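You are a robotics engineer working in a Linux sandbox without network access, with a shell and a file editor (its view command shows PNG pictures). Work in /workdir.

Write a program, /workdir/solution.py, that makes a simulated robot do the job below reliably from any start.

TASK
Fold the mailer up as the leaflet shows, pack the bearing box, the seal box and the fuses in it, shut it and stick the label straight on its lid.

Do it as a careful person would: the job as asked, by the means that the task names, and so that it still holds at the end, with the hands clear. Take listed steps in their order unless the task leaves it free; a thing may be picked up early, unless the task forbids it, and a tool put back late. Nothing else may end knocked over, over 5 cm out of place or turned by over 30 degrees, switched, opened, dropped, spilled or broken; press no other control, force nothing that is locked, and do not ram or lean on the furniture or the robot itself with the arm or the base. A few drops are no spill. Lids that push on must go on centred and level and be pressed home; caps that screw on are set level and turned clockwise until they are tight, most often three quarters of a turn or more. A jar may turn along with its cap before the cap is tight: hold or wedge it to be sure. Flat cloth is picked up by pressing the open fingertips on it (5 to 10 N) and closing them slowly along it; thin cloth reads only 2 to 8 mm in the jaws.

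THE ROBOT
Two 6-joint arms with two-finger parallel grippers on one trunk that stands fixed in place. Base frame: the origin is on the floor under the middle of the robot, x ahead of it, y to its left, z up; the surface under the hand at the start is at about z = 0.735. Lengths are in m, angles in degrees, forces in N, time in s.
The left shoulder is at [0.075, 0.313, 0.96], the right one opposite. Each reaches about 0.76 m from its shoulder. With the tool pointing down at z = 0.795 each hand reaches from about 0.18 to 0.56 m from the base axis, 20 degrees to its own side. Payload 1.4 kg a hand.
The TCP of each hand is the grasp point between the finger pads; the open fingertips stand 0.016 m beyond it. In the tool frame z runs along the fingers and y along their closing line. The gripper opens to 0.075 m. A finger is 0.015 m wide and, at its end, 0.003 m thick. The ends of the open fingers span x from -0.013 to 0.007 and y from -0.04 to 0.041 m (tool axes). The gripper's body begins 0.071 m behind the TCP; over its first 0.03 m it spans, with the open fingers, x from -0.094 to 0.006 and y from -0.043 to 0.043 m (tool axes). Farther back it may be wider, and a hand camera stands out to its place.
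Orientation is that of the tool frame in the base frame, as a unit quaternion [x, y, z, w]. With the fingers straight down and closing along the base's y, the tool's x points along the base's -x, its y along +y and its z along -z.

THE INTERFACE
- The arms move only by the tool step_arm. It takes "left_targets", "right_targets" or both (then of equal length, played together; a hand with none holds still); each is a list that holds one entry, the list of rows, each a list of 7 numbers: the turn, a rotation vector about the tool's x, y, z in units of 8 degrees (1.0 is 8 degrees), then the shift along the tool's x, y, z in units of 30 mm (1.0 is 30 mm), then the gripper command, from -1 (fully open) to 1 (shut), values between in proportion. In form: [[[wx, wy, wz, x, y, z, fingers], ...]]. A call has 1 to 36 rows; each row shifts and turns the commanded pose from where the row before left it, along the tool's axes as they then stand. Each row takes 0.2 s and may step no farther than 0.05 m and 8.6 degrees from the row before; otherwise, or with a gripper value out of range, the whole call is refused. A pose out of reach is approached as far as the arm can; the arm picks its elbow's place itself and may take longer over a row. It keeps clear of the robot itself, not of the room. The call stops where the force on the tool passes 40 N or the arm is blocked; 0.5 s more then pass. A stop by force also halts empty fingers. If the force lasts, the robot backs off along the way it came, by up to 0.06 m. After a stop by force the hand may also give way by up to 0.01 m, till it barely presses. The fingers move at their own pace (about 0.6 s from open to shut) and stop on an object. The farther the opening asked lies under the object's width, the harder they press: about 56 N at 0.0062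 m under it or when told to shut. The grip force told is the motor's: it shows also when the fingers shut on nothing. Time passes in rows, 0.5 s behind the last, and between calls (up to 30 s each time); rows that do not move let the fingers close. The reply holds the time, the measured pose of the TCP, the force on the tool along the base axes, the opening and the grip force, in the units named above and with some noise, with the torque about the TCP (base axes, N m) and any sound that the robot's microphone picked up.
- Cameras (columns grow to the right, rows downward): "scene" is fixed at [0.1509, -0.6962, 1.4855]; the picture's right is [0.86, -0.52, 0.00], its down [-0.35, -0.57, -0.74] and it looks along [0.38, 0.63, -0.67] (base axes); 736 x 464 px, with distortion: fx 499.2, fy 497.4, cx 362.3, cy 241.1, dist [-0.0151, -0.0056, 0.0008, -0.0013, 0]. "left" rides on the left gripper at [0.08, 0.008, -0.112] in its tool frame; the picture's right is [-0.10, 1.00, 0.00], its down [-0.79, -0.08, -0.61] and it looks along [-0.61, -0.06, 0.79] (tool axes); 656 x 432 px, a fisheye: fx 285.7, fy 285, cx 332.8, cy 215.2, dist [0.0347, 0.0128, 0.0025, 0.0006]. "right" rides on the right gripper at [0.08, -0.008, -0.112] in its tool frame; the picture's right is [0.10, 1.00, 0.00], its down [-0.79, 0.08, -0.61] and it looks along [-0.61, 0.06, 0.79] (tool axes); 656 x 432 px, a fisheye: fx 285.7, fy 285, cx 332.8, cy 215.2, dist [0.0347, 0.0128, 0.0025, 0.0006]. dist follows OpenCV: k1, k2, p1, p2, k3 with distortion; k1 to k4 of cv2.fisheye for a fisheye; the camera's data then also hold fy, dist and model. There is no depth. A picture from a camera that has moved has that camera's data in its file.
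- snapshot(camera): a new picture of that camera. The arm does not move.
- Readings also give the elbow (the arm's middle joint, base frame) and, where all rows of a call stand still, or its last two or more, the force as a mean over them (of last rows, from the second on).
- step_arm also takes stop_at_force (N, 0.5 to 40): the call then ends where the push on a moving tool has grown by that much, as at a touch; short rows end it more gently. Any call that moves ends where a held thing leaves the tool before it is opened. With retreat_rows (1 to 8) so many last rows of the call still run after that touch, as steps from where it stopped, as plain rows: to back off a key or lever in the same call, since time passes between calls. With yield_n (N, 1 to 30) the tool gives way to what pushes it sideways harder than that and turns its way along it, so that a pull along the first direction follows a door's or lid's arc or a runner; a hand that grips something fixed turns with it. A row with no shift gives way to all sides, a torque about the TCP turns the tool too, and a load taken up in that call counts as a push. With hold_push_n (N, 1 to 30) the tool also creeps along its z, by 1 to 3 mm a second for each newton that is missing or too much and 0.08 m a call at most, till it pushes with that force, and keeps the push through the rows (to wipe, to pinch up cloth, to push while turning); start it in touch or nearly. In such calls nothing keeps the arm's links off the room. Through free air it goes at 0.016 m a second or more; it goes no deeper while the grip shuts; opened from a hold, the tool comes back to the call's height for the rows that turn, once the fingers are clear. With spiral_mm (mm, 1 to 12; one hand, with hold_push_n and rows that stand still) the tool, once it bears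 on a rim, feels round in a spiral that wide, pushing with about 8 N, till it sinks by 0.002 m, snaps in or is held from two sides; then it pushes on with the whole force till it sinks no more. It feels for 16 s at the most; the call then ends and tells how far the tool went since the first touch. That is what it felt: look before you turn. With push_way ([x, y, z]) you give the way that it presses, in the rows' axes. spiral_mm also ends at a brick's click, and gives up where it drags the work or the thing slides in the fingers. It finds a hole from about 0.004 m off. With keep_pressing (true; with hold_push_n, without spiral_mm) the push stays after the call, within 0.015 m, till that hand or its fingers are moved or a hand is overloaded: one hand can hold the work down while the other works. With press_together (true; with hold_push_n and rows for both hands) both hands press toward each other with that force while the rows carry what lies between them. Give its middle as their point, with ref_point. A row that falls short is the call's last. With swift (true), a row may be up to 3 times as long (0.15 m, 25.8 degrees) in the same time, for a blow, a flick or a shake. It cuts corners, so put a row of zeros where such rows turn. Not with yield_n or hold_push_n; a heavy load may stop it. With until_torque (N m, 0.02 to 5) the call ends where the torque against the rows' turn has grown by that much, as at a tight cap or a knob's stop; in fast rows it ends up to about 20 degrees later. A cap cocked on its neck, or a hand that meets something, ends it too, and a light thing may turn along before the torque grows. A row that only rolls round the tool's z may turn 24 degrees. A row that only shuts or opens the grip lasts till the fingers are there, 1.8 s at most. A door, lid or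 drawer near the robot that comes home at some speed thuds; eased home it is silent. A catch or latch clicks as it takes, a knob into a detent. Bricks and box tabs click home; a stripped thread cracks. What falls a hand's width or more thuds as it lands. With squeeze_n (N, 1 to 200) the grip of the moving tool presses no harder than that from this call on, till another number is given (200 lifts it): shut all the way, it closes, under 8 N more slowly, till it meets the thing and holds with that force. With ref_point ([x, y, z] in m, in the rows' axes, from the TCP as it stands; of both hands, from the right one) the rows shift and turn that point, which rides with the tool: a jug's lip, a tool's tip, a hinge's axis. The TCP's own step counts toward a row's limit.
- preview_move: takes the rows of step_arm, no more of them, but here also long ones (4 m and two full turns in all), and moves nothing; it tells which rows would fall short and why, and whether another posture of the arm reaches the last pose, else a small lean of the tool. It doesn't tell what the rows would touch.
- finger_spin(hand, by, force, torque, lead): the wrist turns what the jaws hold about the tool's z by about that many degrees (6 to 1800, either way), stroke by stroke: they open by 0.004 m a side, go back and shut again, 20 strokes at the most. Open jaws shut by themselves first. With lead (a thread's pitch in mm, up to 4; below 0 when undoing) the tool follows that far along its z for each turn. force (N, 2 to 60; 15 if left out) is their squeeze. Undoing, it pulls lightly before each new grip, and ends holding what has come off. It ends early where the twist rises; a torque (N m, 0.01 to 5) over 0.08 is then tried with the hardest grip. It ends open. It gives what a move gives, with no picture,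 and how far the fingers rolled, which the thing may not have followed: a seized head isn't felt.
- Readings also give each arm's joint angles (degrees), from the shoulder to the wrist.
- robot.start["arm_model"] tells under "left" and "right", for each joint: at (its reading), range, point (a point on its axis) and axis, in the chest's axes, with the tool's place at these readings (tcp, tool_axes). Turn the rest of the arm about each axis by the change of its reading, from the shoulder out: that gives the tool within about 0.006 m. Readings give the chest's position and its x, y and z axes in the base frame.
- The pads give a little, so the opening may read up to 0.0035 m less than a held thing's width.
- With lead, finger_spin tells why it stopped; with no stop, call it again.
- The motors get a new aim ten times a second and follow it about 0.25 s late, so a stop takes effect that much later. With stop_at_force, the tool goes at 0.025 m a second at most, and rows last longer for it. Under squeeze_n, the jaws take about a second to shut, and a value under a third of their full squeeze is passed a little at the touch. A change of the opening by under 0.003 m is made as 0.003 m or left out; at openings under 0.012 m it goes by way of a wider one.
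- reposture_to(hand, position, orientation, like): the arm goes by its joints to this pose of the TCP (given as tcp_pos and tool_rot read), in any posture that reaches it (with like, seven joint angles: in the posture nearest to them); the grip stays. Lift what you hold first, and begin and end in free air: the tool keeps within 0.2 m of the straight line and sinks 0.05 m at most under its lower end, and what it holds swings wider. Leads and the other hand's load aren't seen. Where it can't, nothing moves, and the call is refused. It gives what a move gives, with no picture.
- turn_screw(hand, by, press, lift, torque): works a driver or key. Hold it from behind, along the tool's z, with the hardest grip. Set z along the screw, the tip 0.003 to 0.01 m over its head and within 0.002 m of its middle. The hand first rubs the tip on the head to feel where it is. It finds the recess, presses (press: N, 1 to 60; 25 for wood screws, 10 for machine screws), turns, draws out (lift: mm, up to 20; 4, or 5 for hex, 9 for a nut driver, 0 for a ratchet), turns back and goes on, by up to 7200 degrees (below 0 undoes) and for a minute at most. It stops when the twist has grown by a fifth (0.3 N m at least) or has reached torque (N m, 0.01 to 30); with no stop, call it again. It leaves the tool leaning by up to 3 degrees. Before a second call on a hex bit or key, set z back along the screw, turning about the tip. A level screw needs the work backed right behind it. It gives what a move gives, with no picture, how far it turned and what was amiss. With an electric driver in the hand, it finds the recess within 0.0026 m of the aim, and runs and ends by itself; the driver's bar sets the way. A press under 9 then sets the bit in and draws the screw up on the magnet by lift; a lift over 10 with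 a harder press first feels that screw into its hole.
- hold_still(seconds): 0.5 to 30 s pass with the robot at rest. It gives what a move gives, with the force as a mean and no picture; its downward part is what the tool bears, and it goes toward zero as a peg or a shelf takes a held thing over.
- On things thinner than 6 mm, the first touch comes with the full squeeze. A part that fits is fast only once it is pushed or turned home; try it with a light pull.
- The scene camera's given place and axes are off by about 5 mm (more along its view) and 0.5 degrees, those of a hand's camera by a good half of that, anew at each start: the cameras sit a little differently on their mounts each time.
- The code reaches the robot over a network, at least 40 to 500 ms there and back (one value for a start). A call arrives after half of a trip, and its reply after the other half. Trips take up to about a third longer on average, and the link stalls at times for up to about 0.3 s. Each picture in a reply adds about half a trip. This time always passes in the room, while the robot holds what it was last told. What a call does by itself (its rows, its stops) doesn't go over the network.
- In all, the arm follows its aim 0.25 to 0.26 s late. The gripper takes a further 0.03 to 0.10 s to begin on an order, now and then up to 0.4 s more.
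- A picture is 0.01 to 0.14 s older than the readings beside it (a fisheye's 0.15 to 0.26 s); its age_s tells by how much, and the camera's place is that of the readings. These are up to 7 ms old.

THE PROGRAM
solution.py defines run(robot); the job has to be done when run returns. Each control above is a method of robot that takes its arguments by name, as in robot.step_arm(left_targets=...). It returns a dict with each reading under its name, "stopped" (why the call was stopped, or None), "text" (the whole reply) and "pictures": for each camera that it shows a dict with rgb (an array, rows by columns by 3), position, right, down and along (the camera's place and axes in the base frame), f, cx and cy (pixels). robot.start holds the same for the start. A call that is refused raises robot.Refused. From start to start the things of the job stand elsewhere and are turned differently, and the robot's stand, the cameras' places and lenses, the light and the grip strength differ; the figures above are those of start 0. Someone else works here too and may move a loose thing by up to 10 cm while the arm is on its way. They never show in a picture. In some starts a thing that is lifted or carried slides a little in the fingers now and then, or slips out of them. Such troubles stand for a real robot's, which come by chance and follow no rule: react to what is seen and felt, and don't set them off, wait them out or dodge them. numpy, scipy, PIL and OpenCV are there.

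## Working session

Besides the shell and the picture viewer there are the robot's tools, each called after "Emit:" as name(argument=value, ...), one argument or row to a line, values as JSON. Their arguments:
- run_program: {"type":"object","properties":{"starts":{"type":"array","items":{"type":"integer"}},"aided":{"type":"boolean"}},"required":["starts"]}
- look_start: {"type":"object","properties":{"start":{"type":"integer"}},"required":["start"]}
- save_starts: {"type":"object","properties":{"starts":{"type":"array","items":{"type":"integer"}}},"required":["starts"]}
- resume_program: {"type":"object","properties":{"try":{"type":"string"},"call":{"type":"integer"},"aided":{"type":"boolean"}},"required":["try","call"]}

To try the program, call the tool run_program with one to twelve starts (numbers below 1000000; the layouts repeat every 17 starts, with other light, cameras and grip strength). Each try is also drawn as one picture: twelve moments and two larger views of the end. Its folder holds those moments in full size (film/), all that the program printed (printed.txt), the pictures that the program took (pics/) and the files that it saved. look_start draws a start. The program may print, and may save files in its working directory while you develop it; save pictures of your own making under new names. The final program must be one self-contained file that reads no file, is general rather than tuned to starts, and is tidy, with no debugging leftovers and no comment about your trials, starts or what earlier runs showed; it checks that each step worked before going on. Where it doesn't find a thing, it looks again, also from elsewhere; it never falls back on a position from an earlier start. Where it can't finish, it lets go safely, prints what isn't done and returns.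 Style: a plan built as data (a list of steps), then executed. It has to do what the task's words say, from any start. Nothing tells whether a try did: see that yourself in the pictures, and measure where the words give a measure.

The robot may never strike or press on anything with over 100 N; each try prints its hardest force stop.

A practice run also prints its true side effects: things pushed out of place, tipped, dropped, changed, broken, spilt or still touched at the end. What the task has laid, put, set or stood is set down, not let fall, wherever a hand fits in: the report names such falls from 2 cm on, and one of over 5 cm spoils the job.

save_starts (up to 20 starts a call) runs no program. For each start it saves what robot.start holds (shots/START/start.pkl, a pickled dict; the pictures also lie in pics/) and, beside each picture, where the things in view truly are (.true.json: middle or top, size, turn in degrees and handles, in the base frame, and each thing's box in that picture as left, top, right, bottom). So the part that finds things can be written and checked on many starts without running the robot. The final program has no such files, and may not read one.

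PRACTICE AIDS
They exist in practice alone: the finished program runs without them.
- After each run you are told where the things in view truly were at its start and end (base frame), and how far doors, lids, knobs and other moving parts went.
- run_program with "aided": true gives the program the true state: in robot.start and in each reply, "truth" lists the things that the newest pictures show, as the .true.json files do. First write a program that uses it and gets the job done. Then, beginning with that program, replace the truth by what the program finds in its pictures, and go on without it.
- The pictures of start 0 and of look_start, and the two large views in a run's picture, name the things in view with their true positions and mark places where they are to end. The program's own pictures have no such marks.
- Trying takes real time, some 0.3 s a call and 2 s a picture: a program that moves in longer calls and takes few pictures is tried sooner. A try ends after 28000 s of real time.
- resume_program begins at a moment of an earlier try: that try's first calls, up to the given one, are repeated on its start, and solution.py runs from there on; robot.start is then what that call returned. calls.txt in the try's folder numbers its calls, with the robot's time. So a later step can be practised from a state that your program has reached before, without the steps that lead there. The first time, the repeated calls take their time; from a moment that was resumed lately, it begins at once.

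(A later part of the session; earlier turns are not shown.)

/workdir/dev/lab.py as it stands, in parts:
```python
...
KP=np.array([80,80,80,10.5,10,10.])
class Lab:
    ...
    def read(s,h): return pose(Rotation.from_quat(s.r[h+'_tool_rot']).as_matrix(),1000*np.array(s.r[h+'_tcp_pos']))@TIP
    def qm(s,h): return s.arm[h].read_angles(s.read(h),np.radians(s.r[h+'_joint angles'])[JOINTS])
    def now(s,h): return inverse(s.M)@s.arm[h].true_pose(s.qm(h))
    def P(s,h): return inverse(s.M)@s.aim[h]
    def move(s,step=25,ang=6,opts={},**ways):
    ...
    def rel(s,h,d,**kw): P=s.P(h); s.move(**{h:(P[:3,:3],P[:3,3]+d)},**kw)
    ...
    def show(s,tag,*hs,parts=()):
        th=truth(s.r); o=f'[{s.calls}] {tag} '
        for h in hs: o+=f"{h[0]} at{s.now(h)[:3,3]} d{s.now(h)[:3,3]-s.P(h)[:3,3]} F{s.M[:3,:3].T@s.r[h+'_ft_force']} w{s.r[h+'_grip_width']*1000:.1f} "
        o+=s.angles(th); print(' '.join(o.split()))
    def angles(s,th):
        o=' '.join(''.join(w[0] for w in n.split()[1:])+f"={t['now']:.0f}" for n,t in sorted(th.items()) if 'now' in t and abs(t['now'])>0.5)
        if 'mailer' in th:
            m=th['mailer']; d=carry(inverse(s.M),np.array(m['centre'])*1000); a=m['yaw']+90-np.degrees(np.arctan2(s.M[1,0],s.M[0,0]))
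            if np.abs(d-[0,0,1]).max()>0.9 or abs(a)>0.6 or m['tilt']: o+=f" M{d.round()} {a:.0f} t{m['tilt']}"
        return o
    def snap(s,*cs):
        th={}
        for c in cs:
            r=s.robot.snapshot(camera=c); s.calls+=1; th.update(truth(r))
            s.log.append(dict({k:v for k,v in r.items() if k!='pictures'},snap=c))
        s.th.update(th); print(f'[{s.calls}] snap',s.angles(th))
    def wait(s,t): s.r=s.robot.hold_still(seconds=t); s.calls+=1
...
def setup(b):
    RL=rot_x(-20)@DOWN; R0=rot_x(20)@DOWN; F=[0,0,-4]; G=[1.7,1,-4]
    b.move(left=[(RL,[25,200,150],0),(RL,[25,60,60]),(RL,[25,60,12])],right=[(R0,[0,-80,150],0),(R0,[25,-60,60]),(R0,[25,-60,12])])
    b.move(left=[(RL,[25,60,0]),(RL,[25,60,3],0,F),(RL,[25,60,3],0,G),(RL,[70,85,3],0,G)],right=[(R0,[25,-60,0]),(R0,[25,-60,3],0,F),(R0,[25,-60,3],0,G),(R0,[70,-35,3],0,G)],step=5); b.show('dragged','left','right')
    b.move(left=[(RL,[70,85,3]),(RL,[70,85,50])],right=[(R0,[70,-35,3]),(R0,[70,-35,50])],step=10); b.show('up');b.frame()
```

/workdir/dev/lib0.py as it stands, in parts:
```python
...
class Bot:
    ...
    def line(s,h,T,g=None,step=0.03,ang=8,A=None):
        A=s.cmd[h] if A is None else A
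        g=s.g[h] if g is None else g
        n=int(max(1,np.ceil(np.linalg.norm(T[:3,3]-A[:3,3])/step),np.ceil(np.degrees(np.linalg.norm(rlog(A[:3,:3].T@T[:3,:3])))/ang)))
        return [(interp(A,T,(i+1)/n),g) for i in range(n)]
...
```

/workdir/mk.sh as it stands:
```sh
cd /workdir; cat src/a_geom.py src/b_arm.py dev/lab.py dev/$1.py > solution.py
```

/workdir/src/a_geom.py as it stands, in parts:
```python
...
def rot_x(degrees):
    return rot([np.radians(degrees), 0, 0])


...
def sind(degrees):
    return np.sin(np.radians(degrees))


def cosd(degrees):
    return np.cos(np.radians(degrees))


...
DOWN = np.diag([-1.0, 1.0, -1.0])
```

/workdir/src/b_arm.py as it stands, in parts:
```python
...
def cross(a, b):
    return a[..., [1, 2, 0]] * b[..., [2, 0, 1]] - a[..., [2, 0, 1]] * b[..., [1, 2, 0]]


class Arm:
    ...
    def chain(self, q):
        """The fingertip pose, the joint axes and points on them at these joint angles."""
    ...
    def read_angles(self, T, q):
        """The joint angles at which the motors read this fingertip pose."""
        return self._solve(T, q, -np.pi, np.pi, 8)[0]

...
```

Emit:
run_program(
  starts=[0],
  aided=true,
)

```text
start 0: the program ran to its end; ended at 118 s after 45 calls; force stops 0; side effects: pk mailer is still touched; pk mailer right inner is still touched; picture: runs/008_start0/film.png
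truly, at the start (base frame, m): mailer middle [0.364, -0.08, 0.736], turned -92.0 degrees; bearing box middle [0.63, 0.273, 0.753], turned 65.0 degrees; mailer inside top [0.368, -0.08, 0.738], turned -92.0 degrees; seal box middle [0.562, 0.324, 0.758], turned 54.0 degrees; fuses middle [0.493, 0.375, 0.755], turned 64.0 degrees; label middle [0.409, -0.417, 0.81], turned -79.0 degrees; mailer front wall middle [0.279, -0.077, 0.736], turned to 0.0 degrees (shut 90.0, open 0.0); mailer right front ear middle [0.276, -0.192, 0.736], turned to -0.0 degrees (shut 90.0, open 0.0); mailer right outer wall middle [0.36, -0.202, 0.736], turned to -0.0 degrees (shut 90.0, open 0.0); mailer right wall top middle [0.358, -0.235, 0.736], turned to 0.0 degrees (shut 90.0, open 0.0); mailer back wall middle [0.449, -0.083, 0.736], turned to -0.0 degrees (shut 90.0, open 0.0); mailer right inner wall middle [0.357, -0.267, 0.736], turned to 0.0 degrees (shut 90.0, open 0.0); mailer right back ear middle [0.444, -0.198, 0.736], turned to 0.0 degrees (shut 90.0, open 0.0); mailer left front ear middle [0.283, 0.038, 0.736], turned to -0.0 degrees (shut 90.0, open 0.0); mailer left outer wall middle [0.368, 0.042, 0.736], turned to -0.0 degrees (shut 90.0, open 0.0); mailer left wall top middle [0.369, 0.075, 0.736], turned to 0.0 degrees (shut 90.0, open 0.0)
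truly, at the end (base frame, m): mailer middle [0.401, -0.062, 0.736], turned -91.0 degrees; bearing box middle [0.63, 0.273, 0.753], turned 65.0 degrees; mailer inside top [0.405, -0.062, 0.738], turned -91.0 degrees; seal box middle [0.562, 0.324, 0.758], turned 54.0 degrees; fuses middle [0.493, 0.375, 0.755], turned 64.0 degrees; label middle [0.409, -0.417, 0.81], turned -79.0 degrees; mailer right inner wall middle [0.396, -0.247, 0.752], turned to 5.1 degrees (shut 90.0, open 0.0); mailer right wall top middle [0.397, -0.216, 0.743], turned to 5.6 degrees (shut 90.0, open 0.0); mailer right outer wall middle [0.398, -0.184, 0.74], turned to 6.0 degrees (shut 90.0, open 0.0); mailer back wall middle [0.486, -0.064, 0.736], turned to 0.0 degrees (shut 90.0, open 0.0); mailer front wall middle [0.316, -0.06, 0.737], turned to 0.0 degrees (shut 90.0, open 0.0); mailer right front ear middle [0.314, -0.175, 0.737], turned to 0.0 degrees (shut 90.0, open 0.0); mailer right back ear middle [0.482, -0.179, 0.737], turned to 0.0 degrees (shut 90.0, open 0.0); mailer left outer wall middle [0.404, 0.061, 0.737], turned to 0.0 degrees (shut 90.0, open 0.0); mailer left back ear middle [0.488, 0.051, 0.737], turned to 0.0 degrees (shut 90.0, open 0.0); mailer left front ear middle [0.319, 0.055, 0.737], turned to 0.0 degrees (shut 90.0, open 0.0)
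truly, parts that move: mailer front wall turns from 90 (shut) to 0 (open) degrees: 0 at the start, 0 to 0.1 on the way, 0 at the end; mailer right front ear turns from 90 (shut) to 0 (open) degrees: -0 at the start, -0 to 8.3 on the way, 0 at the end; mailer right outer wall turns from 90 (shut) to 0 (open) degrees: -0 at the start, -0 to 6 on the way, 6 at the end; mailer right wall top turns from 90 (shut) to 0 (open) degrees: 0 at the start, 0 to 5.6 on the way, 5.6 at the end; mailer back wall turns from 90 (shut) to 0 (open) degrees: -0 at the start, -0 to -0 on the way, 0 at the end; mailer right inner wall turns from 90 (shut) to 0 (open) degrees: 0 at the start, 0 to 5.1 on the way, 5.1 at the end; mailer right back ear turns from 90 (shut) to 0 (open) degrees: 0 at the start, 0 to 0 on the way, 0 at the end; mailer left front ear turns from 90 (shut) to 0 (open) degrees: -0 at the start, -0 to -0 on the way, 0 at the end
[2] dragged l at[70.7 88.2 3.7] d[0.7 3.2 0.7] F[ 1.1 -2.7 0.8] w0.0 r at[ 73.2 -37.9 4.2] d[ 3.2 -2.9 1.2] F[-4.1 -2.1 4.9] w0.0 M[36. 19. 1.] 1 t0
[3] up M[36. 19. 2.] 1 t0
[5] down l at[-80. 50.1 2.6] d[ 0. 0.1 -0.4] F[-0.8 -1.9 6.7] w0.0 r at[ -79.7 -126.9 3.8] d[0.3 1.7 2.8] F[0.6 0.3 1.8] w40.3
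[6] -2 r at[ -80.2 -125.5 3.8] d[-0.2 -0.9 1.8] F[-1.2 -1.4 2.2] w40.3
[7] 4 r at[ -81.2 -121.6 3.8] d[-1.2 -3. 1.8] F[-1.5 -0. 1.2] w40.3
[8] 10 r at[ -81.2 -120.5 3.3] d[-1.2 -7.9 1.3] F[-1.2 -2.2 1.8] w40.7
[9] snap 
[10] 5 r at[ -81.2 -120.6 3.5] d[-1.2 -8.2 -2.2] F[-0.4 -3. -0.3] w40.3
[11] 10 r at[ -81.4 -120.6 5. ] d[-1.4 -8.7 -4.4] F[-0.6 -1.9 -1.7] w40.3 rfe=1
[12] 20 r at[ -81.5 -119.9 10.9] d[-1.5 -9.9 -5.7] F[ 1. -3. -1.2] w40.3 rfe=8 M[ 0. -0. 2.] 0 t0
[13] 30 r at[ -83.8 -114.3 16.8] d[-3.8 -7.4 -6.5] F[ 0.5 -0.9 -1.1] w40.3 M[ 0. -0. 2.] 0 t0
[14] 45 r at[ -80.1 -103.7 26.6] d[-0.1 -3.6 -5.5] F[ 0. 0. -0.2] w40.3 M[ 0. -0. 2.] 0 t0
[17] snap  M[ 0. -0.  2.] 0 t0
[19] -15 r at[-80.3 -69.3 29. ] d[-0.3 -1.3 -1. ] F[-1. -0.8 0.9] w74.9 M[ 0. -0. 2.] 0 t0
[20] back M[ 0. -0. 2.] 0 t0
[21] 0 r at[-81.9 -54.5 28.3] d[-1.9 -1.5 -1.7] F[-1. -0.4 -0.1] w74.9 M[ 0. -0. 2.] 0 t0
[22] back M[ 0. -0. 2.] 0 t0
[23] 20 r at[-79.9 -33.8 28.8] d[ 0.1 -0.8 -1.2] F[-0.5 -0. -0.2] w74.9 M[ 0. -0. 2.] 0 t0
[24] back M[ 0. -0. 2.] 0 t0
[25] 40 r at[-81.5 -14.4 27.7] d[-1.5 -1.4 -2.3] F[-3.1 -2.9 1.2] w74.9 M[ 0. -0. 2.] 0 t0
[26] back M[ 0. -0. 2.] 0 t0
[27] up M[ 0. -0. 2.] 0 t0
[28] later M[ 0. -0. 2.] 0 t0
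[29] later M[ 0. -0. 2.] 0 t0
[30] snap  M[ 0. -0.  2.] 0 t0
[33] down l at[ 1.8 -19.8 2.1] d[ 1.8 0.2 -0.9] F[ 2.5 -2.4 6.6] w0.0 r at[ -0.2 -203.5 3.8] d[-0.2 -2.5 2.8] F[-1. -0. 2.6] w40.3
[34] -2 r at[ -0.3 -201.6 4.1] d[-0.3 -4.6 2.1] F[ 0.6 -1.4 2.6] w40.3
[35] 4 r at[ -0.1 -201.1 3.9] d[ -0.1 -10.1 1.9] F[ 3.5 -1.9 2.7] w40.3
[36] 10 r at[ -1.1 -193.5 3.3] d[-1.1 -8.5 1.3] F[ 0.2 -2.4 3.3] w40.3
[37] snap 
[38] 5 r at[ -1.2 -193.1 3.9] d[-1.2 -8.3 -2.2] F[ 0.8 -1.7 -0.5] w40.3
[39] 10 r at[ -1. -193.1 4.1] d[-1. -8.8 -6.1] F[ 1.5 -1.1 -0.4] w40.3
[40] 20 r at[ -1.9 -192.7 10.7] d[ -1.9 -10.5 -7.3] F[-0.2 -1.8 -1.3] w40.3 riw=1 row=2 rwt=1
[41] 30 r at[ -1.9 -191.7 18.7] d[ -1.9 -12.9 -6.8] F[ 0.4 -3. -1.8] w40.3 riw=2 row=4 rwt=3
[42] 45 r at[ -1.3 -189.2 27. ] d[ -1.3 -18. -8.3] F[-0.3 -3.9 -0.2] w40.7 riw=5 row=6 rwt=6
[45] snap riw=5 row=6 rwt=6
```

```bash
cd /workdir && python3 - <<'EOF'
s=open('dev/lab.py').read()
s=s.replace("; b.show('dragged','left','right')","").replace("b.show('up');","")
s=s.replace("F{s.M[:3,:3].T@s.r[h+'_ft_force']}","F{s.force(h)}")
s=s.replace("    def P(s,h)","""    def force(s,h):
        q=s.qm(h); a=s.arm[h]; tau=KP*(a.read_angles(s.cmd[h],q)-q); T,A,Q=a.chain(q); w=1/np.array([.2,.5,.4,.05,.05,.04])
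        return s.M[:3,:3].T@np.linalg.lstsq(cross(A,T[:3,3]-Q)/1000*w[:,None],tau*w,rcond=None)[0]
    def P(s,h)""")
s=s.replace("np.abs(d-[0,0,1]).max()>0.9","np.abs(d-[0,0,1.5]).max()>1.2")
open('dev/lab.py','w').write(s)
EOF
cat > dev/e3.py <<'EOF'
def exp(b):
    setup(b)
    RR=rot_x(8)@DOWN; RL=rot_x(-20)@DOWN
    for u,hinge,L,hv in ((-80,-90,52.6,50),):
        c=hinge-L+20
        b.move(right=[(RR,[u,c-6,80],40),(RR,[u,c-6,12])],left=[(RL,[u,hv,80]),(RL,[u,hv,10])])
        b.move(left=[(RL,[u,hv,0]),(RL,[u,hv,3],0,[0,0,-18])],right=(RR,[u,c-4,2]),step=3)
        b.move(right=(RR,[u,c+10,2]),step=2); b.show('in','right')
        b.move(right=(RR,[u,c+2,3],40,[0,6,-1]),step=2); b.show('push','right')
        def at(a): return (RR,[u,hinge+22-L*cosd(a),3+L*sind(a)],40,[0,6*cosd(a)+min(a/10,1.5)*sind(a),-6*sind(a)+min(a/10,1.5)*cosd(a)])
        for a in (15,30,45,60):
            b.move(right=[at(a-10),at(a-5),at(a)],step=3); b.show(a,'right')
        b.snap('scene','left','right')
        b.move(right=[(RR,[u,c-10,50])]); b.show('off')
        b.move(right=[(RR,[u,c+10,50],75),(RR,[u,c+10,10],75),(RR,[u,c+25,10],75)],step=8)
        for d in (-20,-5,10,25,45,65):
            b.move(right=(RR,[u,hinge+37+d,33]),step=4); b.show(d,'right')
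            b.move(right=(RR,[u,hinge+37+d/2-35,30]),step=8); b.show('back','right')
        b.rel('right',[0,0,60]); b.show('up')
        b.wait(10); b.show('later')
        b.wait(30); b.show('later')
        b.snap('right')
EOF
sh mk.sh e3
```

```text
(no output)
```

Emit:
run_program(
  starts=[0],
  aided=true,
)

```text
start 0: the program ran to its end; ended at 65 s after 30 calls; force stops 0; side effects: pk mailer front is still touched; picture: runs/009_start0/film.png
truly, at the start (base frame, m): mailer middle [0.364, -0.08, 0.736], turned -92.0 degrees; bearing box middle [0.63, 0.273, 0.753], turned 65.0 degrees; mailer inside top [0.368, -0.08, 0.738], turned -92.0 degrees; seal box middle [0.562, 0.324, 0.758], turned 54.0 degrees; fuses middle [0.493, 0.375, 0.755], turned 64.0 degrees; label middle [0.409, -0.417, 0.81], turned -79.0 degrees; mailer front wall middle [0.279, -0.077, 0.736], turned to 0.0 degrees (shut 90.0, open 0.0); mailer right front ear middle [0.276, -0.192, 0.736], turned to -0.0 degrees (shut 90.0, open 0.0); mailer right outer wall middle [0.36, -0.202, 0.736], turned to -0.0 degrees (shut 90.0, open 0.0); mailer right wall top middle [0.358, -0.235, 0.736], turned to 0.0 degrees (shut 90.0, open 0.0); mailer back wall middle [0.449, -0.083, 0.736], turned to -0.0 degrees (shut 90.0, open 0.0); mailer right inner wall middle [0.357, -0.267, 0.736], turned to 0.0 degrees (shut 90.0, open 0.0); mailer right back ear middle [0.444, -0.198, 0.736], turned to 0.0 degrees (shut 90.0, open 0.0); mailer left front ear middle [0.283, 0.038, 0.736], turned to -0.0 degrees (shut 90.0, open 0.0); mailer left outer wall middle [0.368, 0.042, 0.736], turned to -0.0 degrees (shut 90.0, open 0.0); mailer left wall top middle [0.369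, 0.075, 0.736], turned to 0.0 degrees (shut 90.0, open 0.0)
truly, at the end (base frame, m): mailer middle [0.401, -0.062, 0.737], turned -91.0 degrees; bearing box middle [0.63, 0.273, 0.753], turned 65.0 degrees; mailer inside top [0.405, -0.062, 0.738], turned -91.0 degrees; seal box middle [0.562, 0.324, 0.758], turned 54.0 degrees; fuses middle [0.493, 0.375, 0.755], turned 64.0 degrees; label middle [0.409, -0.417, 0.81], turned -79.0 degrees; mailer front wall middle [0.316, -0.06, 0.736], turned to 0.0 degrees (shut 90.0, open 0.0); mailer left front ear middle [0.319, 0.054, 0.736], turned to 0.0 degrees (shut 90.0, open 0.0); mailer left outer wall middle [0.403, 0.06, 0.737], turned to 0.0 degrees (shut 90.0, open 0.0); mailer right front ear middle [0.314, -0.173, 0.746], turned to 23.5 degrees (shut 90.0, open 0.0); mailer left wall top middle [0.404, 0.093, 0.737], turned to -0.0 degrees (shut 90.0, open 0.0); mailer right outer wall middle [0.398, -0.185, 0.737], turned to 0.0 degrees (shut 90.0, open 0.0); mailer left inner wall middle [0.404, 0.125, 0.737], turned to -0.0 degrees (shut 90.0, open 0.0); mailer right wall top middle [0.398, -0.217, 0.737], turned to -0.0 degrees (shut 90.0, open 0.0); mailer back wall middle [0.486, -0.064, 0.737], turned to -0.0 degrees (shut 90.0, open 0.0); mailer left back ear middle [0.487, 0.051, 0.737], turned to 0.0 degrees (shut 90.0, open 0.0)
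truly, parts that move: mailer front wall turns from 90 (shut) to 0 (open) degrees: 0 at the start, 0 to 0.1 on the way, 0 at the end; mailer right front ear turns from 90 (shut) to 0 (open) degrees: -0 at the start, -0 to 50.1 on the way, 23.5 at the end; mailer right outer wall turns from 90 (shut) to 0 (open) degrees: -0 at the start, -0 to -0 on the way, 0 at the end; mailer right wall top turns from 90 (shut) to 0 (open) degrees: 0 at the start, 0 to 0 on the way, -0 at the end; mailer back wall turns from 90 (shut) to 0 (open) degrees: -0 at the start, -0 to -0 on the way, -0 at the end; mailer right inner wall turns from 90 (shut) to 0 (open) degrees: 0 at the start, 0 to 0 on the way, -0 at the end; mailer right back ear turns from 90 (shut) to 0 (open) degrees: 0 at the start, 0 to 0 on the way, 0 at the end; mailer left front ear turns from 90 (shut) to 0 (open) degrees: -0 at the start, -0 to -0 on the way, 0 at the end
[6] in r at[ -81.3 -121.4 3.1] d[-1.3 -8.8 1.1] F[-0.4 1.9 -2.4] w40.7
[7] push r at[ -81. -120. 4.] d[-1. 0.6 1. ] F[ 0.1 6. -1.6] w41.0
[8] 15 r at[ -80.8 -119.2 13.1] d[-0.8 -0.4 -3.5] F[-0. 5.7 2.1] w40.7 rfe=10
[9] 30 r at[ -81. -116. 25.] d[-1. -2.4 -4.3] F[-0.1 5.8 -0.2] w40.7 rfe=23
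[10] 45 r at[ -80.9 -109.7 35.4] d[-0.9 -4.5 -4.8] F[ 0. 5.8 -0.8] w40.7 rfe=37
[11] 60 r at[ -81.2 -103.3 42.6] d[-1.2 -9. -5.9] F[-0.3 5.4 -1.4] w40.7 rfe=48
[14] snap rfe=48
[15] off rfe=21
[17] -20 r at[-80.7 -84.1 30.5] d[ -0.7 -11.1 -2.5] F[-0.5 1.9 -0.4] w74.9 rfe=50
[18] back r at[ -81.5 -102. 28.3] d[-1.5 -4. -1.7] F[0.1 0.7 1.2] w74.9 rfe=24
[19] -5 r at[-77.4 -61. 33.2] d[ 2.6 -3. 0.2] F[-0.6 0.6 -0.4] w74.9 rfe=24
[20] back r at[-79.9 -92.3 27.3] d[ 0.1 -1.8 -2.7] F[0.1 0.3 1.5] w74.9 rfe=24
[21] 10 r at[-78.5 -45.3 34.9] d[ 1.5 -2.3 1.9] F[-0.4 0.6 -0.9] w74.9 rfe=24
[22] back r at[-81.9 -85.6 27.8] d[-1.9 -2.6 -2.2] F[0.2 0.2 1.9] w74.9 rfe=24
[23] 25 r at[-78.5 -29.1 32.5] d[ 1.5 -1.1 -0.5] F[-0.4 0. 0.4] w74.9 rfe=24
[24] back r at[-83.1 -77.2 26.8] d[-3.1 -1.7 -3.2] F[ 0.4 -0.2 3.3] w74.9 rfe=24
[25] 45 r at[-80.5 -9.9 32.9] d[-0.5 -1.9 -0.1] F[-0.4 -0.2 1. ] w74.9 rfe=24
[26] back r at[-83.6 -68.2 26.6] d[-3.6 -2.7 -3.4] F[ 0.2 -0.4 3.7] w74.9 rfe=24
   >> right hand out of reach, approached as far as the arm can: row 17 (row 17: the arm would meet the other arm; short by 0.004 m and 0.0 degrees)
STOP None 0 20
[27] stop l at[-81.4 51. 1.1] d[-1.4 1. -1.9] F[ 0.1 0.4 -16.9] w0.0 r at[-81.3 -9.5 31.8] d[ -1.3 -21.5 -1.2] F[-2.4 1.3 -1. ] w74.9 rfe=24
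[30] snap rfe=24
```

```bash
cd /workdir && cat > dev/e4.py <<'EOF'
def exp(b):
    RR=rot_x(45)@DOWN; u=-80; hinge=-90
    b.move(right=[(RR,[u,-160,50],0),(RR,[u,-160,8]),(RR,[u,-132,8])],step=10)
    def at(a,r=42): return (RR,[u,hinge-r*cosd(a)-3*sind(a),1.5+r*sind(a)-3*cosd(a)])
    a0=15
    for a in (60,80,100,120,135,150,165):
        b.move(right=[at(x) for x in np.linspace(a0,a,10)],step=6); b.show(a,'right')
        if a==120: b.wait(20); b.show('held','right')
        a0=a*0.7-35
        b.move(right=[at(x) for x in np.linspace(a,a0,8)],step=8); b.show('back')
        if a==100: b.wait(30); b.show('later')
    b.rel('right',[0,0,60]); b.show('up')
    b.wait(30); b.show('later')
EOF
sh mk.sh e4
```

```text
(no output)
```

Emit:
resume_program(
  try="runs/009_start0",
  call=15,
  aided=true,
)

```text
start 0: the program ran to its end; ended at 166 s after 19 calls; force stops 0; side effects: pk mailer front is still touched; picture: runs/010_start0/film.png
truly, at the start (base frame, m): mailer middle [0.364, -0.08, 0.736], turned -92.0 degrees; bearing box middle [0.63, 0.273, 0.753], turned 65.0 degrees; mailer inside top [0.368, -0.08, 0.738], turned -92.0 degrees; seal box middle [0.562, 0.324, 0.758], turned 54.0 degrees; fuses middle [0.493, 0.375, 0.755], turned 64.0 degrees; label middle [0.409, -0.417, 0.81], turned -79.0 degrees; mailer front wall middle [0.279, -0.077, 0.736], turned to 0.0 degrees (shut 90.0, open 0.0); mailer right front ear middle [0.276, -0.192, 0.736], turned to -0.0 degrees (shut 90.0, open 0.0); mailer right outer wall middle [0.36, -0.202, 0.736], turned to -0.0 degrees (shut 90.0, open 0.0); mailer right wall top middle [0.358, -0.235, 0.736], turned to 0.0 degrees (shut 90.0, open 0.0); mailer back wall middle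 [0.449, -0.083, 0.736], turned to -0.0 degrees (shut 90.0, open 0.0); mailer right inner wall middle [0.357, -0.267, 0.736], turned to 0.0 degrees (shut 90.0, open 0.0); mailer right back ear middle [0.444, -0.198, 0.736], turned to 0.0 degrees (shut 90.0, open 0.0); mailer left front ear middle [0.283, 0.038, 0.736], turned to -0.0 degrees (shut 90.0, open 0.0); mailer left outer wall middle [0.368, 0.042, 0.736], turned to -0.0 degrees (shut 90.0, open 0.0); mailer left wall top middle [0.369, 0.075, 0.736], turned to 0.0 degrees (shut 90.0, open 0.0)
truly, at the end (base frame, m): mailer middle [0.401, -0.062, 0.737], turned -91.0 degrees; bearing box middle [0.63, 0.273, 0.753], turned 65.0 degrees; mailer inside top [0.405, -0.062, 0.738], turned -91.0 degrees; seal box middle [0.562, 0.324, 0.758], turned 54.0 degrees; fuses middle [0.493, 0.375, 0.755], turned 64.0 degrees; label middle [0.409, -0.417, 0.81], turned -79.0 degrees; mailer front wall middle [0.316, -0.06, 0.736], turned to 0.0 degrees (shut 90.0, open 0.0); mailer left front ear middle [0.319, 0.054, 0.737], turned to 0.0 degrees (shut 90.0, open 0.0); mailer right front ear middle [0.315, -0.152, 0.761], turned to 86.4 degrees (shut 90.0, open 0.0); mailer left outer wall middle [0.403, 0.061, 0.737], turned to 0.0 degrees (shut 90.0, open 0.0); mailer left wall top middle [0.404, 0.093, 0.737], turned to -0.0 degrees (shut 90.0, open 0.0); mailer right outer wall middle [0.398, -0.184, 0.737], turned to 0.0 degrees (shut 90.0, open 0.0); mailer right wall top middle [0.398, -0.217, 0.737], turned to -0.0 degrees (shut 90.0, open 0.0); mailer right inner wall middle [0.397, -0.249, 0.737], turned to -0.0 degrees (shut 90.0, open 0.0); mailer left inner wall middle [0.404, 0.125, 0.737], turned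 to -0.0 degrees (shut 90.0, open 0.0); mailer back wall middle [0.486, -0.064, 0.737], turned to -0.0 degrees (shut 90.0, open 0.0)
truly, parts that move: mailer front wall turns from 90 (shut) to 0 (open) degrees: 0 at the start, 0 to 0.1 on the way, 0 at the end; mailer right front ear turns from 90 (shut) to 0 (open) degrees: -0 at the start, -0 to 159 on the way, 86.4 at the end; mailer right outer wall turns from 90 (shut) to 0 (open) degrees: -0 at the start, -0 to -0 on the way, 0 at the end; mailer right wall top turns from 90 (shut) to 0 (open) degrees: 0 at the start, 0 to 0 on the way, -0 at the end; mailer back wall turns from 90 (shut) to 0 (open) degrees: -0 at the start, -0 to -0 on the way, -0 at the end; mailer right inner wall turns from 90 (shut) to 0 (open) degrees: 0 at the start, 0 to 0 on the way, -0 at the end; mailer right back ear turns from 90 (shut) to 0 (open) degrees: 0 at the start, 0 to 0 on the way, 0 at the end; mailer left front ear turns from 90 (shut) to 0 (open) degrees: -0 at the start, -0 to -0 on the way, 0 at the end
[2] 60 r at[ -76. -116. 36.] d[ 4. -2.4 -0.4] F[-0. 2.7 -2.6] w0.0 rfe=56
[3] back rfe=26
[4] 80 r at[ -76.6 -103.2 39.8] d[ 3.4 -3. -2.6] F[-0.4 2.9 -2.8] w0.0 rfe=74
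[5] back rfe=36
[6] 100 r at[-76.5 -86.3 42.8] d[ 3.5 -0.6 -0.6] F[-0.3 1.8 -2.3] w0.0 rfe=98
[7] back rfe=49
[8] later rfe=49
[9] 120 r at[-76.9 -73.7 42.3] d[ 3.1 -2.1 2.9] F[ 0.1 3.5 -3.6] w0.0 rfe=114
[10] held r at[-77. -72.8 42.2] d[ 3. -1.2 2.8] F[ 0.1 2.7 -3. ] w0.0 rfe=115
[11] back rfe=68
[12] 135 r at[-75.7 -61.6 37.6] d[4.3 0.8 4.3] F[ 0.5 2.3 -2.9] w0.0 rfe=130
[13] back rfe=72
[14] 150 r at[-75.2 -54.6 30.6] d[4.8 0.5 5.5] F[ 0.2 2.7 -3.4] w0.0 rfe=143
[15] back rfe=78
[16] 165 r at[-75.5 -49.3 20. ] d[4.5 0.9 4.7] F[ 0.1 2.4 -3.3] w0.0 rfe=159
[17] back rfe=86
[18] up rfe=86
[19] later rfe=86
```

```bash
cd /workdir
cat > dev/e4.py <<'EOF'
def exp(b):
    RR=rot_x(45)@DOWN; u=-80; hinge=-90
    b.move(right=[(RR,[u,-160,50],0),(RR,[u,-160,8]),(RR,[u,-132,8])],step=10)
    def at(a,r=42,R=RR,s=1): return (R,[u,hinge-r*cosd(a)-3*s*sind(a),1.5+r*sind(a)-3*s*cosd(a)])
    a0=15
    for t in (0,5,15,30,60,120):
        a=110
        b.move(right=[at(x) for x in np.linspace(a0,a,10)],step=8)
        while t>0: b.wait(min(t,30)); t-=30
        b.show('held','right')
        a0=35
        b.move(right=[at(x) for x in np.linspace(a,a0,8)],step=10); b.show('back')
    b.wait(30); b.show('later')
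    b.move(right=[(RR,[u,-140,70]),(DOWN,[u,-70,70]),(DOWN,[u,-70,42])],step=10)
    a0=110
    for a in (70,50,30,10):
        b.move(right=[at(x,R=DOWN,s=-1) for x in np.linspace(a0,a,10)],step=8); b.show('rev','right'); a0=a/2+70
        b.move(right=[at(x,R=DOWN,s=-1) for x in np.linspace(a,a0,10)],step=8); b.show('back')
    b.wait(30); b.show('later')
EOF
sh mk.sh e4
```

```text
(no output)
```

Emit:
resume_program(
  try="runs/009_start0",
  call=15,
  aided=true,
)

```text
start 0: the program ran to its end; ended at 389 s after 33 calls; force stops 0; side effects: pk mailer front is still touched; picture: runs/011_start0/film.png
truly, at the start (base frame, m): mailer middle [0.364, -0.08, 0.736], turned -92.0 degrees; bearing box middle [0.63, 0.273, 0.753], turned 65.0 degrees; mailer inside top [0.368, -0.08, 0.738], turned -92.0 degrees; seal box middle [0.562, 0.324, 0.758], turned 54.0 degrees; fuses middle [0.493, 0.375, 0.755], turned 64.0 degrees; label middle [0.409, -0.417, 0.81], turned -79.0 degrees; mailer front wall middle [0.279, -0.077, 0.736], turned to 0.0 degrees (shut 90.0, open 0.0); mailer right front ear middle [0.276, -0.192, 0.736], turned to -0.0 degrees (shut 90.0, open 0.0); mailer right outer wall middle [0.36, -0.202, 0.736], turned to -0.0 degrees (shut 90.0, open 0.0); mailer right wall top middle [0.358, -0.235, 0.736], turned to 0.0 degrees (shut 90.0, open 0.0); mailer back wall middle [0.449, -0.083, 0.736], turned to -0.0 degrees (shut 90.0, open 0.0); mailer right inner wall middle [0.357, -0.267, 0.736], turned to 0.0 degrees (shut 90.0, open 0.0); mailer right back ear middle [0.444, -0.198, 0.736], turned to 0.0 degrees (shut 90.0, open 0.0); mailer left front ear middle [0.283, 0.038, 0.736], turned to -0.0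 degrees (shut 90.0, open 0.0); mailer left outer wall middle [0.368, 0.042, 0.736], turned to -0.0 degrees (shut 90.0, open 0.0); mailer left wall top middle [0.369, 0.075, 0.736], turned to 0.0 degrees (shut 90.0, open 0.0)
truly, at the end (base frame, m): mailer middle [0.401, -0.062, 0.737], turned -91.0 degrees; bearing box middle [0.63, 0.273, 0.753], turned 65.0 degrees; mailer inside top [0.405, -0.062, 0.738], turned -91.0 degrees; seal box middle [0.562, 0.324, 0.758], turned 54.0 degrees; fuses middle [0.493, 0.375, 0.755], turned 64.0 degrees; label middle [0.409, -0.417, 0.81], turned -79.0 degrees; mailer right front ear middle [0.314, -0.169, 0.752], turned to 39.4 degrees (shut 90.0, open 0.0); mailer front wall middle [0.315, -0.06, 0.736], turned to 0.0 degrees (shut 90.0, open 0.0); mailer left front ear middle [0.319, 0.055, 0.737], turned to 0.1 degrees (shut 90.0, open 0.0); mailer right outer wall middle [0.398, -0.184, 0.737], turned to 0.0 degrees (shut 90.0, open 0.0); mailer left outer wall middle [0.403, 0.061, 0.737], turned to 0.0 degrees (shut 90.0, open 0.0); mailer right wall top middle [0.398, -0.217, 0.737], turned to -0.0 degrees (shut 90.0, open 0.0); mailer left wall top middle [0.404, 0.093, 0.737], turned to -0.0 degrees (shut 90.0, open 0.0); mailer right inner wall middle [0.397, -0.248, 0.737], turned to -0.0 degrees (shut 90.0, open 0.0); mailer left inner wall middle [0.404, 0.125, 0.737], turned to -0.0 degrees (shut 90.0, open 0.0); mailer right back ear middle [0.483, -0.178, 0.737], turned to -0.0 degrees (shut 90.0, open 0.0)
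truly, parts that move: mailer front wall turns from 90 (shut) to 0 (open) degrees: 0 at the start, 0 to 0 on the way, 0 at the end; mailer right front ear turns from 90 (shut) to 0 (open) degrees: -0 at the start, -0 to 107.5 on the way, 39.4 at the end; mailer right outer wall turns from 90 (shut) to 0 (open) degrees: -0 at the start, -0 to -0 on the way, 0 at the end; mailer right wall top turns from 90 (shut) to 0 (open) degrees: 0 at the start, 0 to 0 on the way, -0 at the end; mailer back wall turns from 90 (shut) to 0 (open) degrees: -0 at the start, -0.1 to -0 on the way, -0.1 at the end; mailer right inner wall turns from 90 (shut) to 0 (open) degrees: 0 at the start, 0 to 0 on the way, -0 at the end; mailer right back ear turns from 90 (shut) to 0 (open) degrees: 0 at the start, 0 to 0 on the way, -0 at the end; mailer left front ear turns from 90 (shut) to 0 (open) degrees: -0 at the start, -0 to 0.1 on the way, 0.1 at the end
[2] held r at[-76.8 -82.7 43.5] d[ 3.2 -4.3 1.5] F[ 0.4 5.3 -4.9] w0.0 rfe=103
[3] back rfe=52
[5] held r at[-77.7 -81.4 40.8] d[ 2.3 -3. -1.2] F[-0.3 3.2 -3.1] w0.0 rfe=106
[6] back rfe=61
[8] held r at[-78.3 -80.5 42.8] d[ 1.7 -2. 0.8] F[-0.1 2.9 -3.1] w0.0 rfe=106
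[9] back rfe=62
[11] held r at[-77.9 -79.1 42.8] d[ 2.1 -0.6 0.8] F[ 0.2 2.2 -2.6] w0.0 rfe=108
[12] back rfe=63
[15] held r at[-78.6 -80.5 42.6] d[ 1.4 -2. 0.6] F[ 0.1 3. -3.1] w0.0 rfe=106
[16] back rfe=63
[21] held r at[-78.5 -80.2 43.6] d[ 1.5 -1.7 1.6] F[ 0.1 3. -3.2] w0.0 rfe=106
[22] back rfe=63
[23] later rfe=63
[25] rev r at[ -79.6 -100.8 43. ] d[0.4 0.7 1. ] F[-0. -0.3 -1.4] w0.0 rfe=63
[26] back rfe=63
[27] rev r at[ -79.9 -112.8 35.8] d[0.1 1.9 0.2] F[ 0.1 -0.5 -0.5] w0.0 rfe=52
[28] back rfe=52
[29] rev r at[ -76.2 -122.8 31. ] d[3.8 2.1 5.9] F[-0.4 -0.2 -4.7] w0.0 rfe=38
[30] back rfe=50
[31] rev r at[ -77.6 -128. 17.7] d[2.4 2.8 5.9] F[-0.3 -0.4 -4.3] w0.0 rfe=20
[32] back rfe=39
[33] later rfe=39
```

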